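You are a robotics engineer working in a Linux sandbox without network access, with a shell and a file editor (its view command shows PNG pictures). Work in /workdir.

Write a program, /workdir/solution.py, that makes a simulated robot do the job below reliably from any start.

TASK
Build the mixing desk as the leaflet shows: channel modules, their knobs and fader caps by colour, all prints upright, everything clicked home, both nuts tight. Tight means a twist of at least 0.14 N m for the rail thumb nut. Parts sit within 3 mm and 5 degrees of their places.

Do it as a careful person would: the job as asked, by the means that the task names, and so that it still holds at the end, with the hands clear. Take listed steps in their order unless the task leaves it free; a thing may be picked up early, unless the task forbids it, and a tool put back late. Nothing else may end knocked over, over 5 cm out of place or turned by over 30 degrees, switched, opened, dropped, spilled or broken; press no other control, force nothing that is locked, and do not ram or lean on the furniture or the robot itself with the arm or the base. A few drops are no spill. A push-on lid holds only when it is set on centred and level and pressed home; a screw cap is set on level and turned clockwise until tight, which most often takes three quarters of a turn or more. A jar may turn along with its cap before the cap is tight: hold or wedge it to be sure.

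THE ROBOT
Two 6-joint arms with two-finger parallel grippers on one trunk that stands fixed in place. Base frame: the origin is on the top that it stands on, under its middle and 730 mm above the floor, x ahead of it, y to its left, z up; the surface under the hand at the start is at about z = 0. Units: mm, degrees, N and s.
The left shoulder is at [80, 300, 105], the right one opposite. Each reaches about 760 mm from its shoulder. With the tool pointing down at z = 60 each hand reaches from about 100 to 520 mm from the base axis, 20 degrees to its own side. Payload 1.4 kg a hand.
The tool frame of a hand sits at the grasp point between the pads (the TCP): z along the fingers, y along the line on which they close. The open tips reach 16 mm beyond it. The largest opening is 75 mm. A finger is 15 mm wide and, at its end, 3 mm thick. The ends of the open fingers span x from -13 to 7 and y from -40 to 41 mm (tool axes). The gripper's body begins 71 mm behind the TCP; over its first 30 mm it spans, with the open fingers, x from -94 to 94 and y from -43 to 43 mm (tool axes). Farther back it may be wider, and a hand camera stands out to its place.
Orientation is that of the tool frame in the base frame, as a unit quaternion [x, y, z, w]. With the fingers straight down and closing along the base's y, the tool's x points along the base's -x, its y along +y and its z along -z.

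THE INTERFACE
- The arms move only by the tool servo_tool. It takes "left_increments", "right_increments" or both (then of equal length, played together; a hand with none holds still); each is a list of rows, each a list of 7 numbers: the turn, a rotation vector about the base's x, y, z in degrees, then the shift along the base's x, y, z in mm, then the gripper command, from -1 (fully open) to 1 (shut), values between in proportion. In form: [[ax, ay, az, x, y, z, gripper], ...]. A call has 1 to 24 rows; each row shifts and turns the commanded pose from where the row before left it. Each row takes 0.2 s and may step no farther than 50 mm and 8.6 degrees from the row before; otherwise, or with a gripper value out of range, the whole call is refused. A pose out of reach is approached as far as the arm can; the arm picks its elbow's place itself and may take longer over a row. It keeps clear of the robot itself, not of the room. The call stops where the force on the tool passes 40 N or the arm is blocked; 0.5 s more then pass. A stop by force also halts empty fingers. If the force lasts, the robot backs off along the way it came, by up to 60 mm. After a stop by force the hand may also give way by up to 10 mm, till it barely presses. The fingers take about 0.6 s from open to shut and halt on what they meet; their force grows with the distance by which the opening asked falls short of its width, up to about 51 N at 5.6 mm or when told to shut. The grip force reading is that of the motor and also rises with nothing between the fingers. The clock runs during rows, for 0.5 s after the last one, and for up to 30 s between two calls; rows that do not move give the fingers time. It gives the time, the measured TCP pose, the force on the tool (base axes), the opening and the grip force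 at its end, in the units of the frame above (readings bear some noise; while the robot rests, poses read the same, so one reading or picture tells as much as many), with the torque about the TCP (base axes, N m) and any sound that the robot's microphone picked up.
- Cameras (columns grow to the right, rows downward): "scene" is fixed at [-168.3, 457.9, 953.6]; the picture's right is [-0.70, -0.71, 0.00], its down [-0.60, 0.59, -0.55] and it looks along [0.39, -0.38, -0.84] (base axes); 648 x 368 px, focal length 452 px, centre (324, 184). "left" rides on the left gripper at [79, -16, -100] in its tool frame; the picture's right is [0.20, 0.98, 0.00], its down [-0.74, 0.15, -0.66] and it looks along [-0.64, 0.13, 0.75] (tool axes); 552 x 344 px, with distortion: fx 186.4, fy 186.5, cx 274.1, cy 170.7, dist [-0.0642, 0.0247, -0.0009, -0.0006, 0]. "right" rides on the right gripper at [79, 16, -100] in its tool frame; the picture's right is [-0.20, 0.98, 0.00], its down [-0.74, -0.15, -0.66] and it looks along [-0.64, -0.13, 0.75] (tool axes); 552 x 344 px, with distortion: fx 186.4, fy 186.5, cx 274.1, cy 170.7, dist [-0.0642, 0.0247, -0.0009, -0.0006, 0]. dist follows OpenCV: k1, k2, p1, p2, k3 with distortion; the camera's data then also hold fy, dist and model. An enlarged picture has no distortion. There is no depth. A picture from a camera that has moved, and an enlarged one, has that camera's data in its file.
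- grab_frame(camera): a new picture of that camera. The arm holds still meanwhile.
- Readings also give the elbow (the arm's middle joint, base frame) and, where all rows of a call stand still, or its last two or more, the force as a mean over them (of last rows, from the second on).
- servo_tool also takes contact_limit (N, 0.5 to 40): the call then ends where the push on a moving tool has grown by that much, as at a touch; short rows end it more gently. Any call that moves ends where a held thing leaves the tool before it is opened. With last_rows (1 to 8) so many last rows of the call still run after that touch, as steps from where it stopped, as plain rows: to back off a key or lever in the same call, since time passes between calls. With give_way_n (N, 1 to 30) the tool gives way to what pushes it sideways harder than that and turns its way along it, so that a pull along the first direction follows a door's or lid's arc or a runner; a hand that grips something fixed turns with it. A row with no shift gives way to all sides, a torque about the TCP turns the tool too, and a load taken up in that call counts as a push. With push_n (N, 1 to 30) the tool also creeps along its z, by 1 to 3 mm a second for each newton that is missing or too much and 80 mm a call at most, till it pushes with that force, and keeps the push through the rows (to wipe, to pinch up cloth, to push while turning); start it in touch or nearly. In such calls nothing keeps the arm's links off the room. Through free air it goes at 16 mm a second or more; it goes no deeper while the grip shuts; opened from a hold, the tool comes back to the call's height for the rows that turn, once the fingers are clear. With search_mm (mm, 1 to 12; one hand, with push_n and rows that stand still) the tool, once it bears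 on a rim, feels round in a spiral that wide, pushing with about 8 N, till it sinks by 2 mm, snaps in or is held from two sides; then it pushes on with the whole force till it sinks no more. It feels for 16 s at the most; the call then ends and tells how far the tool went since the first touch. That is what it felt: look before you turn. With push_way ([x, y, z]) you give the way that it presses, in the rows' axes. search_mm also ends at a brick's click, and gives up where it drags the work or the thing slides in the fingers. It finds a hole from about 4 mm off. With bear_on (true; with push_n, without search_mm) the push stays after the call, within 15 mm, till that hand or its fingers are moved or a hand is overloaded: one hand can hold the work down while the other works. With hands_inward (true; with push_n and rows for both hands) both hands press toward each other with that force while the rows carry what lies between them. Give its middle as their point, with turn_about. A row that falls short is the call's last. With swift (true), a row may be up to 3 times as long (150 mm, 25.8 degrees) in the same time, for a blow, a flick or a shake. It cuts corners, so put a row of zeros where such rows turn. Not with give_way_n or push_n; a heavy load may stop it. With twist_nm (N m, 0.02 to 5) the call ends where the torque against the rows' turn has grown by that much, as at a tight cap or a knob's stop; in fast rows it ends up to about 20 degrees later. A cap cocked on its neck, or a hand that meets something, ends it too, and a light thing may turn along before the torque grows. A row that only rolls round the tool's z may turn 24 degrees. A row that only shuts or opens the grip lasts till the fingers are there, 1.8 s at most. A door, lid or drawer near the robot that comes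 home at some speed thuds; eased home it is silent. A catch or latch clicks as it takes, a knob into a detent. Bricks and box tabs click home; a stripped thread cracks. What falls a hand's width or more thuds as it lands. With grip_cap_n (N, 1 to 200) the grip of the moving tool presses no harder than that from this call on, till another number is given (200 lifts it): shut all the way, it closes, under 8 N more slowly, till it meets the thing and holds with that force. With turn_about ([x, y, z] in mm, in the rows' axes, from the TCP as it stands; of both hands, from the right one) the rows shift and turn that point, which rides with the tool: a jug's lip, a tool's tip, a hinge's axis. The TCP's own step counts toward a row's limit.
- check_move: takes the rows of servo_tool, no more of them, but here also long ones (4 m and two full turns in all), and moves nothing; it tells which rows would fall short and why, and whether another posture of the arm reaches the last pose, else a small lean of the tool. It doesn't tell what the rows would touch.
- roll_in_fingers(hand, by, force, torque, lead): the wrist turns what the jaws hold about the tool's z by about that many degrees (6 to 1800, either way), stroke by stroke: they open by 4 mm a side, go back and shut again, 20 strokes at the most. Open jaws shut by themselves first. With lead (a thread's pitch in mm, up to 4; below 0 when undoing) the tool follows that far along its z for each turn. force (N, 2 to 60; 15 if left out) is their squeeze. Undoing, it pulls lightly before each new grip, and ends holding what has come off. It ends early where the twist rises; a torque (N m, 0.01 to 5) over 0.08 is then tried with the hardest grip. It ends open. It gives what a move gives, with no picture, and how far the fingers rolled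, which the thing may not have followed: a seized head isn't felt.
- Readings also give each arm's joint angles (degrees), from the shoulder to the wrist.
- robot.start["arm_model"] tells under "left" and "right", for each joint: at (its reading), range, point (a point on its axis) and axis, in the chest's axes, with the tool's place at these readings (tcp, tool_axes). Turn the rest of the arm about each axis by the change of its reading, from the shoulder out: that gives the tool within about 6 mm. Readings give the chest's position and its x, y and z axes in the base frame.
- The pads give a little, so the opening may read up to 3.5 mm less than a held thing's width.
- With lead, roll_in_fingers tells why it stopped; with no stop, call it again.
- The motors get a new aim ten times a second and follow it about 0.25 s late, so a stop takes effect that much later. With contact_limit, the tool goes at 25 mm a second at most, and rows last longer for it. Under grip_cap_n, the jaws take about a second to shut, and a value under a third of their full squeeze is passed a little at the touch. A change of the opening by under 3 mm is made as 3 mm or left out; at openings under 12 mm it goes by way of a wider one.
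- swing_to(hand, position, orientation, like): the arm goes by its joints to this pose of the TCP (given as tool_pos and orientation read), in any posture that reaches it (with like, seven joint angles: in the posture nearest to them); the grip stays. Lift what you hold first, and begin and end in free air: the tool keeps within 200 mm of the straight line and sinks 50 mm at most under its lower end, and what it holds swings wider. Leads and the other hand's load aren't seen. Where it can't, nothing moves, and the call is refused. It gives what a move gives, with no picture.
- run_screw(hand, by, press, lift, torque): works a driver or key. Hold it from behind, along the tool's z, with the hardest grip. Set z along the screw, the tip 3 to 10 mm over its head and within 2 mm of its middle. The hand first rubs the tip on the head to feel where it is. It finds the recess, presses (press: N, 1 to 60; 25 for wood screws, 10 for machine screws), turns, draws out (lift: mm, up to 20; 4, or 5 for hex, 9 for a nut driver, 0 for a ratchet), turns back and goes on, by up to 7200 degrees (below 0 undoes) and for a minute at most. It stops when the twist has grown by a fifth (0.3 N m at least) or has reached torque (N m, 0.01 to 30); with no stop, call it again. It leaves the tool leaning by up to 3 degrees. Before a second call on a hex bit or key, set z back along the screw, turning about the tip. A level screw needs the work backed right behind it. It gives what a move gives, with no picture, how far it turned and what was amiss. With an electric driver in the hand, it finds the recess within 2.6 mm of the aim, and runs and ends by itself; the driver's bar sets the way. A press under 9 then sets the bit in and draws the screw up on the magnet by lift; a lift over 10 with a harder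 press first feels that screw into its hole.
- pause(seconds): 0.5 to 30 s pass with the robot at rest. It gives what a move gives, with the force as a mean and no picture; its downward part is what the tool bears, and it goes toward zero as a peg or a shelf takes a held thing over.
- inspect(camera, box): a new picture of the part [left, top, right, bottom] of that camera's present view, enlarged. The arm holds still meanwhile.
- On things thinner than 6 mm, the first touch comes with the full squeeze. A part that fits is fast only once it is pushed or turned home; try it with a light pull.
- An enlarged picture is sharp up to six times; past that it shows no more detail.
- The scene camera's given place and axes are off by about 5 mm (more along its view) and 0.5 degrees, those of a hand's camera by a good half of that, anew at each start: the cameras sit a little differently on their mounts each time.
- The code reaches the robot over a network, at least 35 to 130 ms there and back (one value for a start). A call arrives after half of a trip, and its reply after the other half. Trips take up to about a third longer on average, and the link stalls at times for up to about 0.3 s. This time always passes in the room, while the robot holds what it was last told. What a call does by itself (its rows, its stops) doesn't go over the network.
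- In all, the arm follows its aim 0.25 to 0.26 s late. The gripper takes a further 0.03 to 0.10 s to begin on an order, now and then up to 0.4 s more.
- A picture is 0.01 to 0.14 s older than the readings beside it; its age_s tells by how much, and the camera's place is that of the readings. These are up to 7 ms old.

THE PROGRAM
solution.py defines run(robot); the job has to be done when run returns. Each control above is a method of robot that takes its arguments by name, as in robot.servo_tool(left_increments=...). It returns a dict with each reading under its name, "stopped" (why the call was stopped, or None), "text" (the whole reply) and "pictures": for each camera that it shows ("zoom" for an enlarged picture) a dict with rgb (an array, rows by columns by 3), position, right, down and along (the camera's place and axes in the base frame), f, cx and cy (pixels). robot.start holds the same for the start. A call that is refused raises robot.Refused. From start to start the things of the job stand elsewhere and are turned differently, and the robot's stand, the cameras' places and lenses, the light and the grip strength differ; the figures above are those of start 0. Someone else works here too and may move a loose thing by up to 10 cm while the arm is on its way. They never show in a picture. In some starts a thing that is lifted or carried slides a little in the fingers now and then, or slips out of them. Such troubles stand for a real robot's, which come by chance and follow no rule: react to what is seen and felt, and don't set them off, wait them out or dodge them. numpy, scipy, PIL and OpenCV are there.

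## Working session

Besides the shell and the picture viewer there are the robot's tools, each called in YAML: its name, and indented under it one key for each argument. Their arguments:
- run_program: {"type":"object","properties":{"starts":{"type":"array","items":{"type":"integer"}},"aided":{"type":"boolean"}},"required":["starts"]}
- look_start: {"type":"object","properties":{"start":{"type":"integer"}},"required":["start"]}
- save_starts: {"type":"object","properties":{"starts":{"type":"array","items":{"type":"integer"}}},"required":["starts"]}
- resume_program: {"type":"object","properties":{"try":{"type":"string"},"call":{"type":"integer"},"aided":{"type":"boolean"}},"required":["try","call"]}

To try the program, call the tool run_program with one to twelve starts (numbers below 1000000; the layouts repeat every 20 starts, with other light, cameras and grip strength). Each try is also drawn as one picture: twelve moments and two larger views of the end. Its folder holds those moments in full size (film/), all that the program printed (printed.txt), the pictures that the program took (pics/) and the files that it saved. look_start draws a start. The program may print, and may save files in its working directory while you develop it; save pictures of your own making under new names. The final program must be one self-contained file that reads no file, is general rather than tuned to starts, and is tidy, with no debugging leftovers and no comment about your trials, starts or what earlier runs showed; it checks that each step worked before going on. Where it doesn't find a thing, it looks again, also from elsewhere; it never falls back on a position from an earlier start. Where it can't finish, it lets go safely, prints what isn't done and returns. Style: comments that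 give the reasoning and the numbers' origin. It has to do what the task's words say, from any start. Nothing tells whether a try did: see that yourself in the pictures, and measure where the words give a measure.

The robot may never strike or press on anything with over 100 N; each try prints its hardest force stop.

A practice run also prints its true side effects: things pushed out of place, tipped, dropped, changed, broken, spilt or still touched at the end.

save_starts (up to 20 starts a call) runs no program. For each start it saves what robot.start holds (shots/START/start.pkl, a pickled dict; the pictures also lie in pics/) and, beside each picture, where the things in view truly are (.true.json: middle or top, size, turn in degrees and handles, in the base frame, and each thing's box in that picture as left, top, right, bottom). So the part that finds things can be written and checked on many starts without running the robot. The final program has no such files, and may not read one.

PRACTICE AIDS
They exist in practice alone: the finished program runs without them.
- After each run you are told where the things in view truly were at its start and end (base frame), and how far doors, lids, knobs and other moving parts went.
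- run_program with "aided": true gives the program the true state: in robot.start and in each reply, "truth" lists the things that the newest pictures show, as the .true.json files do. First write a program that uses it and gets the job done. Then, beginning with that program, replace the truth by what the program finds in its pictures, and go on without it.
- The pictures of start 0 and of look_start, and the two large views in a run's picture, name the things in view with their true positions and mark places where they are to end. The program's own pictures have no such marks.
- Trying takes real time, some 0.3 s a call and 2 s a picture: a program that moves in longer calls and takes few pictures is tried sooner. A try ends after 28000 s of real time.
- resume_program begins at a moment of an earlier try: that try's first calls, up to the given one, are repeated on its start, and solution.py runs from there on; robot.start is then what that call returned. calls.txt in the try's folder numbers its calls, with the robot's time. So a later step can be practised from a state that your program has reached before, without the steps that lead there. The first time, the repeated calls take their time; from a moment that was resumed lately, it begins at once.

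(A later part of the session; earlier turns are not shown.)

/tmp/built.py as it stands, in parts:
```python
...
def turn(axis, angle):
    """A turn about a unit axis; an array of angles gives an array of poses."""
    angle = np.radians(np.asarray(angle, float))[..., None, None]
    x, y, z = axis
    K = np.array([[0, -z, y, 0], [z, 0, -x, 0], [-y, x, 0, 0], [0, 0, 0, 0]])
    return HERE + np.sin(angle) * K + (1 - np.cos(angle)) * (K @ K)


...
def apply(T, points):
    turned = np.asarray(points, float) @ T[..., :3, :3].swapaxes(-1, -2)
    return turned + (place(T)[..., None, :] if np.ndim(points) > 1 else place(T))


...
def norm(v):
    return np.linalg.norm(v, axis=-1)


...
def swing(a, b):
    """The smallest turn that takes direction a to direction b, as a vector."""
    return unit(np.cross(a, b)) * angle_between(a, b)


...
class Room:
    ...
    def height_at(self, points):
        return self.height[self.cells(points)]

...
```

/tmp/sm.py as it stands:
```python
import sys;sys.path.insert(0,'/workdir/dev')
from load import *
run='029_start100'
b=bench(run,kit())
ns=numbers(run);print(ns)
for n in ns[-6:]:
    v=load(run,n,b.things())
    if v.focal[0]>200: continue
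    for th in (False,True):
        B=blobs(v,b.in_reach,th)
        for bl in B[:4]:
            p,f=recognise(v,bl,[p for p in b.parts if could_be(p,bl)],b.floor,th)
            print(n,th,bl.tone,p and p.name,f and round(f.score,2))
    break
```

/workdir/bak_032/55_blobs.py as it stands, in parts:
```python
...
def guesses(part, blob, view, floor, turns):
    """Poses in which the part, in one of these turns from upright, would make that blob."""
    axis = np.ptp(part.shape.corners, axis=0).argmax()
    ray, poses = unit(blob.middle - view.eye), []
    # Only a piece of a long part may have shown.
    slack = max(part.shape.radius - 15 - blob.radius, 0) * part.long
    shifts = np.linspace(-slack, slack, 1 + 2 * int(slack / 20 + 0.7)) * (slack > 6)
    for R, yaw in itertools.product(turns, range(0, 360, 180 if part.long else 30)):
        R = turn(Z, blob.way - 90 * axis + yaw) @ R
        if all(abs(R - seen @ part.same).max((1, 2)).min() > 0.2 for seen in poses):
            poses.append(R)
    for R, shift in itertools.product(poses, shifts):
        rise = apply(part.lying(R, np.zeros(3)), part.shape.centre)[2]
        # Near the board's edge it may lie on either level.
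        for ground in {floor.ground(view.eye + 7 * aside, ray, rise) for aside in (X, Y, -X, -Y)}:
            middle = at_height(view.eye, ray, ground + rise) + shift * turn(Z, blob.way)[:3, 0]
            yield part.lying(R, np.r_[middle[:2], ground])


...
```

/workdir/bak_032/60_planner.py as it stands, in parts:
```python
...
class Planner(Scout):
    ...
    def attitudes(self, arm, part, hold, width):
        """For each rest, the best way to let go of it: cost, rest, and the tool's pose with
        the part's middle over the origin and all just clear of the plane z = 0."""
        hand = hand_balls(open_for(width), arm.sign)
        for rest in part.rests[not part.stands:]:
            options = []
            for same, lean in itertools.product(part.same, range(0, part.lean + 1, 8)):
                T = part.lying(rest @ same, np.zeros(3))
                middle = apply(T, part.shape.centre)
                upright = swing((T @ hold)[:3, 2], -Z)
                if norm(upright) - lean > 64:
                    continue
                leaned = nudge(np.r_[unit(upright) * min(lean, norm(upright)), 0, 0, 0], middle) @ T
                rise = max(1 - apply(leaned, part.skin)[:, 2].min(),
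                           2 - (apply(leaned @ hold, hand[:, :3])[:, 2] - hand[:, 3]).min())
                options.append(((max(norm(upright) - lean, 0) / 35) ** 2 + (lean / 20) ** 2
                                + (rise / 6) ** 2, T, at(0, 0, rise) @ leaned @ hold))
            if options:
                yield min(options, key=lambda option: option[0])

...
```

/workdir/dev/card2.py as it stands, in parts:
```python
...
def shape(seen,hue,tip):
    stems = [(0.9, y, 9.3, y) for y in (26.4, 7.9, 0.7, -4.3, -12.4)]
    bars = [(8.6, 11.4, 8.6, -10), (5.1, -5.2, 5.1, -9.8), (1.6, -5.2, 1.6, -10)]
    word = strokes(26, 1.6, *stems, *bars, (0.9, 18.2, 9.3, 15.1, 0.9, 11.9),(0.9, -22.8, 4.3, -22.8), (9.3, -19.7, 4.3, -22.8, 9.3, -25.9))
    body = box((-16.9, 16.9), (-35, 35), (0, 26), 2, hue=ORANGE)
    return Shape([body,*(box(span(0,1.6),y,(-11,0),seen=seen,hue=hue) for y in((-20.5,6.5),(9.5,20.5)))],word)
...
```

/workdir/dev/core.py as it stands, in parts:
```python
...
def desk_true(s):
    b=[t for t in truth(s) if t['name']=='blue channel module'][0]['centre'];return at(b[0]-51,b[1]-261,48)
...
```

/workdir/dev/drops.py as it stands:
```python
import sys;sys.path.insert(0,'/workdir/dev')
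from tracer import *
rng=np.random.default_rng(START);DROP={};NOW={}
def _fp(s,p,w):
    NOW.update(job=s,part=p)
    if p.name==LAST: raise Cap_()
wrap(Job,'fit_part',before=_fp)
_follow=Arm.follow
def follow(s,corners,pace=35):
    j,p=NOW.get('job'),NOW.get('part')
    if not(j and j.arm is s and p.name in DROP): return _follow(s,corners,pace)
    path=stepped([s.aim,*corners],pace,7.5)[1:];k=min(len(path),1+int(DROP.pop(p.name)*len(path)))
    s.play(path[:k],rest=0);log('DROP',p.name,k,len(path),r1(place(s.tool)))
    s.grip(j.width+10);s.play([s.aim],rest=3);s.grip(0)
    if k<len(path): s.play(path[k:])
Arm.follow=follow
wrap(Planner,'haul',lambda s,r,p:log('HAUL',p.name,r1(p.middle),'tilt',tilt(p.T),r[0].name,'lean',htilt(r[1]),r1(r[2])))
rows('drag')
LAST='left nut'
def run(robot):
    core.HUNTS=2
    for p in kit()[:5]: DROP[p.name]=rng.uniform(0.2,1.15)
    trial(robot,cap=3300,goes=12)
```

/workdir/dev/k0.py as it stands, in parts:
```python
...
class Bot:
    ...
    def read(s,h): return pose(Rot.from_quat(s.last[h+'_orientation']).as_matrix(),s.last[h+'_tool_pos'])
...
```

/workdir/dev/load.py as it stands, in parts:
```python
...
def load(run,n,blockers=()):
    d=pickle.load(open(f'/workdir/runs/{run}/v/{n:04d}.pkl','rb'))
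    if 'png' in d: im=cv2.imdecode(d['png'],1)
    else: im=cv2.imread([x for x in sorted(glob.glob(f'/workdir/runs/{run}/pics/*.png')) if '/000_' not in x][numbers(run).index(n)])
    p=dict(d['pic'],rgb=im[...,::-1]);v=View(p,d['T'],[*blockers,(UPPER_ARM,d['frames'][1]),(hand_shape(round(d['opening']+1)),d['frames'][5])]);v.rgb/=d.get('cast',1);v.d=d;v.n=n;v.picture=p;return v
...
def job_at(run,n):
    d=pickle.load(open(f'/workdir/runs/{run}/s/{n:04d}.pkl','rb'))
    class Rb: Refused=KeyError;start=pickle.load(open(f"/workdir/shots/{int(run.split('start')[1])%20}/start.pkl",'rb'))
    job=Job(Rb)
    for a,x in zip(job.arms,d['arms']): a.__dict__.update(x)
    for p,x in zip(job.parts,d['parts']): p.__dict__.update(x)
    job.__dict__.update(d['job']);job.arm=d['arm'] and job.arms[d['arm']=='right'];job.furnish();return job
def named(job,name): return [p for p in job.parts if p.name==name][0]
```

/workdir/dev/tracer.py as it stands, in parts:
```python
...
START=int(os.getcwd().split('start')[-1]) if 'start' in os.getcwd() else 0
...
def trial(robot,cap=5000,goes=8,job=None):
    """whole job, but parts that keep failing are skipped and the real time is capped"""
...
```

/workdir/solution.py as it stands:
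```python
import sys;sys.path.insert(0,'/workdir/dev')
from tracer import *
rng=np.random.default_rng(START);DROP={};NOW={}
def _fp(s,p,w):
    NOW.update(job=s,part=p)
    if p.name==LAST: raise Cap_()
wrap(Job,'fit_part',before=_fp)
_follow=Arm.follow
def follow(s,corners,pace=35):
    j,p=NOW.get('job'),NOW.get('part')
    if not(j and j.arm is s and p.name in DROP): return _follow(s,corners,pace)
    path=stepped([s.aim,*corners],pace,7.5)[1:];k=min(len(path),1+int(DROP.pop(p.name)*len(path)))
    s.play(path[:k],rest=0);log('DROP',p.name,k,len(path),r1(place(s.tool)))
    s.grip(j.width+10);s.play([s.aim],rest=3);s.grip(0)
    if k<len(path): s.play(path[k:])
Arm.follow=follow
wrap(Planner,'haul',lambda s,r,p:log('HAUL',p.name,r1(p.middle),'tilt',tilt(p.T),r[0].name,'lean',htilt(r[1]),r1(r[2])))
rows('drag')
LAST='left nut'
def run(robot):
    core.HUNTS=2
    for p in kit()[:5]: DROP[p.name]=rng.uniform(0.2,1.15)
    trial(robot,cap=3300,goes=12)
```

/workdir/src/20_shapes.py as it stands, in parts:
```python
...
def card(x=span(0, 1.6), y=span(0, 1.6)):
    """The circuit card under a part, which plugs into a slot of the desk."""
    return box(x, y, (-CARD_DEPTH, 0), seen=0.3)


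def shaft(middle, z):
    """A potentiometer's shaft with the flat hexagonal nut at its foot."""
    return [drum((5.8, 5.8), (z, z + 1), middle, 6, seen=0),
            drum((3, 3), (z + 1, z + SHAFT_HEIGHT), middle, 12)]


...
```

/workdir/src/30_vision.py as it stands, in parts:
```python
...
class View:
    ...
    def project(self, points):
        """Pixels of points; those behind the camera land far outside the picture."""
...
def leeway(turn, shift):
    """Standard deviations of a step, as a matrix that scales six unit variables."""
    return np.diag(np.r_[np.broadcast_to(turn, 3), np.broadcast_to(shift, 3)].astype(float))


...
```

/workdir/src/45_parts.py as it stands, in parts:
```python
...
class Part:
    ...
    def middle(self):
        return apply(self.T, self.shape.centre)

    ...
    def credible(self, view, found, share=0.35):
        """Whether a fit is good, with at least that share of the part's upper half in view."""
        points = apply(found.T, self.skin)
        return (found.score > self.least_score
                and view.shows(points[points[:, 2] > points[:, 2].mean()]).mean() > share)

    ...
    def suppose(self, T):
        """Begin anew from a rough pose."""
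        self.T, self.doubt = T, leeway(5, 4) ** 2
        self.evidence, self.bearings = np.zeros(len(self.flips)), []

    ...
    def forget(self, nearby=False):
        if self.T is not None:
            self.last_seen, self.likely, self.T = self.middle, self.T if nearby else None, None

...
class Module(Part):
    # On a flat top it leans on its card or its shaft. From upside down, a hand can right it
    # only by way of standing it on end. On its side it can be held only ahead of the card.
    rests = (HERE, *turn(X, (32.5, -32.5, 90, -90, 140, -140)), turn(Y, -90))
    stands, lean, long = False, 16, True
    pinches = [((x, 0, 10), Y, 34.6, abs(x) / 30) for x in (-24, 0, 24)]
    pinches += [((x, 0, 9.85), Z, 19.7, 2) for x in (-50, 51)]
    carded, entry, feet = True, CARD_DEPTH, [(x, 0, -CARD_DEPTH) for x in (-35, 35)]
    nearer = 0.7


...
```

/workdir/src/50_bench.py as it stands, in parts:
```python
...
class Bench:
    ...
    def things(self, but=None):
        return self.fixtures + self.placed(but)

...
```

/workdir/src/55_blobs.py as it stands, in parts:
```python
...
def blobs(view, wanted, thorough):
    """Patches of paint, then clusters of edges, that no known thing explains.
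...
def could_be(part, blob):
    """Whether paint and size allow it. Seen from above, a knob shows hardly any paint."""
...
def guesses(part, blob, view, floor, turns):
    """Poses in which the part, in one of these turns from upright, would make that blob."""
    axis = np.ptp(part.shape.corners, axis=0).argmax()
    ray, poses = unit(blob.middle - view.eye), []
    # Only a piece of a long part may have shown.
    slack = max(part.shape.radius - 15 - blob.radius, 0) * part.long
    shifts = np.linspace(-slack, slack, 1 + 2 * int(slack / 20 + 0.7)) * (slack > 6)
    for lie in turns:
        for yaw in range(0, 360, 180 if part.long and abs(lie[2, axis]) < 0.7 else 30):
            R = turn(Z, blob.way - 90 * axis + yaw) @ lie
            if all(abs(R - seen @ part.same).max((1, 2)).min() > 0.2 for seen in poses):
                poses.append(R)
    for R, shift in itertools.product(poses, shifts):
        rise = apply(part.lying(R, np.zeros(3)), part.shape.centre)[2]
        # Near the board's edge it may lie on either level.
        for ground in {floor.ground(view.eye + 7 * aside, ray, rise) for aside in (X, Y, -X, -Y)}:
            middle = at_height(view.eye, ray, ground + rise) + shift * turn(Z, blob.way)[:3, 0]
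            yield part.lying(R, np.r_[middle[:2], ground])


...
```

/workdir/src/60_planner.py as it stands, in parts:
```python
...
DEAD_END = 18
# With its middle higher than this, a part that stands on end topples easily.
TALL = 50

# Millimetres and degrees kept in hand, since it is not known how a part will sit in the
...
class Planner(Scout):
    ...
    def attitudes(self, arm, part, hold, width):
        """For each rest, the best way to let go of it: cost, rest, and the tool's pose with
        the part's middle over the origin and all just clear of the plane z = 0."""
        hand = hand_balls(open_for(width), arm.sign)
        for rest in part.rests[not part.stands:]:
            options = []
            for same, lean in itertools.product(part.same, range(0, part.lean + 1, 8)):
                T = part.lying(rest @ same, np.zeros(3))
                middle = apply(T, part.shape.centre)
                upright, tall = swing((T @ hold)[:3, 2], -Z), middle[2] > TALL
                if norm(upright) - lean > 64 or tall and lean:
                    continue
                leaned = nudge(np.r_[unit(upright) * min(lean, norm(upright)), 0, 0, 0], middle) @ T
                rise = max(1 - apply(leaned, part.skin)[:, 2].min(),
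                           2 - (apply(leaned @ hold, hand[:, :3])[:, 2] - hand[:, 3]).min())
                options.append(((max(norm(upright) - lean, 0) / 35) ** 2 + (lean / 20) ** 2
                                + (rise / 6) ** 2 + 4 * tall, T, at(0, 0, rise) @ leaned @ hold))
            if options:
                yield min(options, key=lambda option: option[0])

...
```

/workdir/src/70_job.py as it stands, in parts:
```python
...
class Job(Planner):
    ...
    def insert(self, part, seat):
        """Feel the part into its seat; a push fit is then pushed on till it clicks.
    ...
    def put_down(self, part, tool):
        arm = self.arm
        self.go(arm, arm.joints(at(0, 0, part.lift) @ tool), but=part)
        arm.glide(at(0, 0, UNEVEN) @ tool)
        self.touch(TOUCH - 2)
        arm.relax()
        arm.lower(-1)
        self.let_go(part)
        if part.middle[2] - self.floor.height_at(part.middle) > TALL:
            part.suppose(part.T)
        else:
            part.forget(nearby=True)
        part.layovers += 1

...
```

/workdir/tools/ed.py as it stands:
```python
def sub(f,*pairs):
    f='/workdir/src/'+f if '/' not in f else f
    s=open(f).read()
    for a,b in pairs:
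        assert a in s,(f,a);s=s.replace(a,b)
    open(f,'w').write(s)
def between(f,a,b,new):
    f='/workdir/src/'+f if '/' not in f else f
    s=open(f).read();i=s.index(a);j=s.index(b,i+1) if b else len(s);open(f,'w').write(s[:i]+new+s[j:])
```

```bash
cd /workdir; cat > /tmp/e.py <<'E'
from ed import *
sub('src/70_job.py',('''        if part.middle[2] - self.floor.height_at(part.middle) > TALL:
            part.suppose(part.T)
        else:
            part.forget(nearby=True)
''','''        part.forget(nearby=True)
'''))
sub('src/60_planner.py',('''# With its middle higher than this, a part that stands on end topples easily.
TALL = 50
''',''),('''                middle = apply(T, part.shape.centre)
                upright, tall = swing((T @ hold)[:3, 2], -Z), middle[2] > TALL
                if norm(upright) - lean > 64 or tall and lean:
''','''                middle, upright = apply(T, part.shape.centre), swing((T @ hold)[:3, 2], -Z)
                if norm(upright) - lean > 64:
'''),('(rise / 6) ** 2 + 4 * tall, T','(rise / 6) ** 2, T'))
sub('src/45_parts.py',('''    # On a flat top it leans on its card or its shaft. From upside down, a hand can right it
    # only by way of standing it on end. On its side it can be held only ahead of the card.
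    rests = (HERE, *turn(X, (32.5, -32.5, 90, -90, 140, -140)), turn(Y, -90))
''','''    # On a flat top it leans on its card or its shaft. On its side it can be held only ahead
    # of the card or behind it.
    rests = (HERE, *turn(X, (32.5, -32.5, 90, -90, 140, -140)))
'''))
sub('src/55_blobs.py',('180 if part.long and abs(lie[2, axis]) < 0.7 else 30','180 if part.long else 30'))
E
PYTHONPATH=tools python /tmp/e.py; cd dev; (timeout 570 python dry.py all > /tmp/dry_after.txt); diff /tmp/dry_before.txt /tmp/dry_after.txt | grep -v "_start" | grep '^[<>]' | cut -c1-110; grep -c PUT /tmp/dry_before.txt /tmp/dry_after.txt
```

```text
<   meter: R3.4/0 S0 v324
>   meter: R0.0/0 S0 v198
<   meter: R5.7/40 PUT 23 R0.3/13 S10 v184
>   meter: R0.0/0 S0 v320
<   meter: R0.5/10 S10 v146
>   meter: R0.0/0 S0 v192
<   yellow fader cap: L11.9/30 S60 
>   yellow fader cap: L9.9/30 PUT 16 L0.6/10 S10 
<   meter: R0.3/10 S10 v200
>   meter: R0.4/10 S10 v200
<   green knob: L36.0/0 PUT 90 L10.4/52 S40 
>   green knob: L36.3/0 PUT 90 L10.4/52 S40 
<   meter: R5.6/27 PUT 23 R0.3/13 S10 v348
>   meter: R0.3/10 S10 v348
<   yellow fader cap: L16.3/30 S60 
>   yellow fader cap: L11.2/30 PUT 24 L0.0/0 S0 
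<   meter: R2.0/30 S30 v274
>   meter: R0.2/10 S10 v201
<   red knob: R39.2/20 PUT 97 R10.8/52 S40 
>   red knob: R39.5/20 PUT 97 R11.7/40 PUT 16 L0.1/0 S0 
<   meter: R1.2/23 S0 v308
>   meter: R0.0/0 S0 v183
<   rail: L14.9/0 PUT 32 L0.6/10 S10 
>   rail: L14.4/0 PUT 32 L0.6/10 S10 
<   green knob: R42.1/30 PUT 105 R13.0/30 PUT 24 L0.3/10 S10 [9s]
>   green knob: L20.2/30 PUT 113 L11.3/40 S50 
/tmp/dry_before.txt:26
/tmp/dry_after.txt:26
```

```bash
cd /workdir; mkdir -p bak_037; cp -r src bak_037/; python - <<'E'
s=open('dev/drops.py').read()
s=s[:s.index("LAST='left nut'")]+'''LAST=None
def run(robot):
    core.HUNTS=2
    first={p.name:rng.uniform(0.2,1.15) for p in kit()[:5]}
    for n in {117:['yellow module'],119:['blue module']}.get(START,[]): DROP[n]=first[n]
    for p in kit()[5:]:
        if rng.uniform()<(0.35 if p.tone in PAINTS else 0.65): DROP[p.name]=rng.uniform(0.3,1.15)
    trial(robot,cap=5400,goes=12)
'''
open('dev/drops2.py','w').write(s)
E
cp dev/drops2.py solution.py; cat > /tmp/v.py <<'E'
import sys;sys.path.insert(0,'/workdir/dev')
from load import *
run='037_start109';job=job_at(run,284);p=named(job,'meter');m=apply(inv(desk_true(109)),np.array([483,-83,29.]))
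for n in (61,68,120,147):
    v=load(run,n,job.things());f=fit([(p.shape,p.holder)],v,leeway(1,1.5))
    print(n,round(f.score,2),p.credible(v,f,.7),[(norm(v.project(b.middle)-v.project(m)).round(),round(b.radius)) for b in blobs(v,job.in_reach,True) if could_be(p,b) and norm(v.project(b.middle)-v.project(m))<25])
E
python /tmp/v.py; python /tmp/sm.py | tail -2; cd /tmp && mkdir -p x_start117 && cd x_start117 && python -c "
import sys;sys.path.insert(0,'/workdir');import solution;print('ok')"
```

```text
61 0.67 True [(np.float64(17.0), 28)]
68 0.63 True []
120 0.55 False []
147 0.73 True []
46 True orange None None
46 True green None None
ok
```

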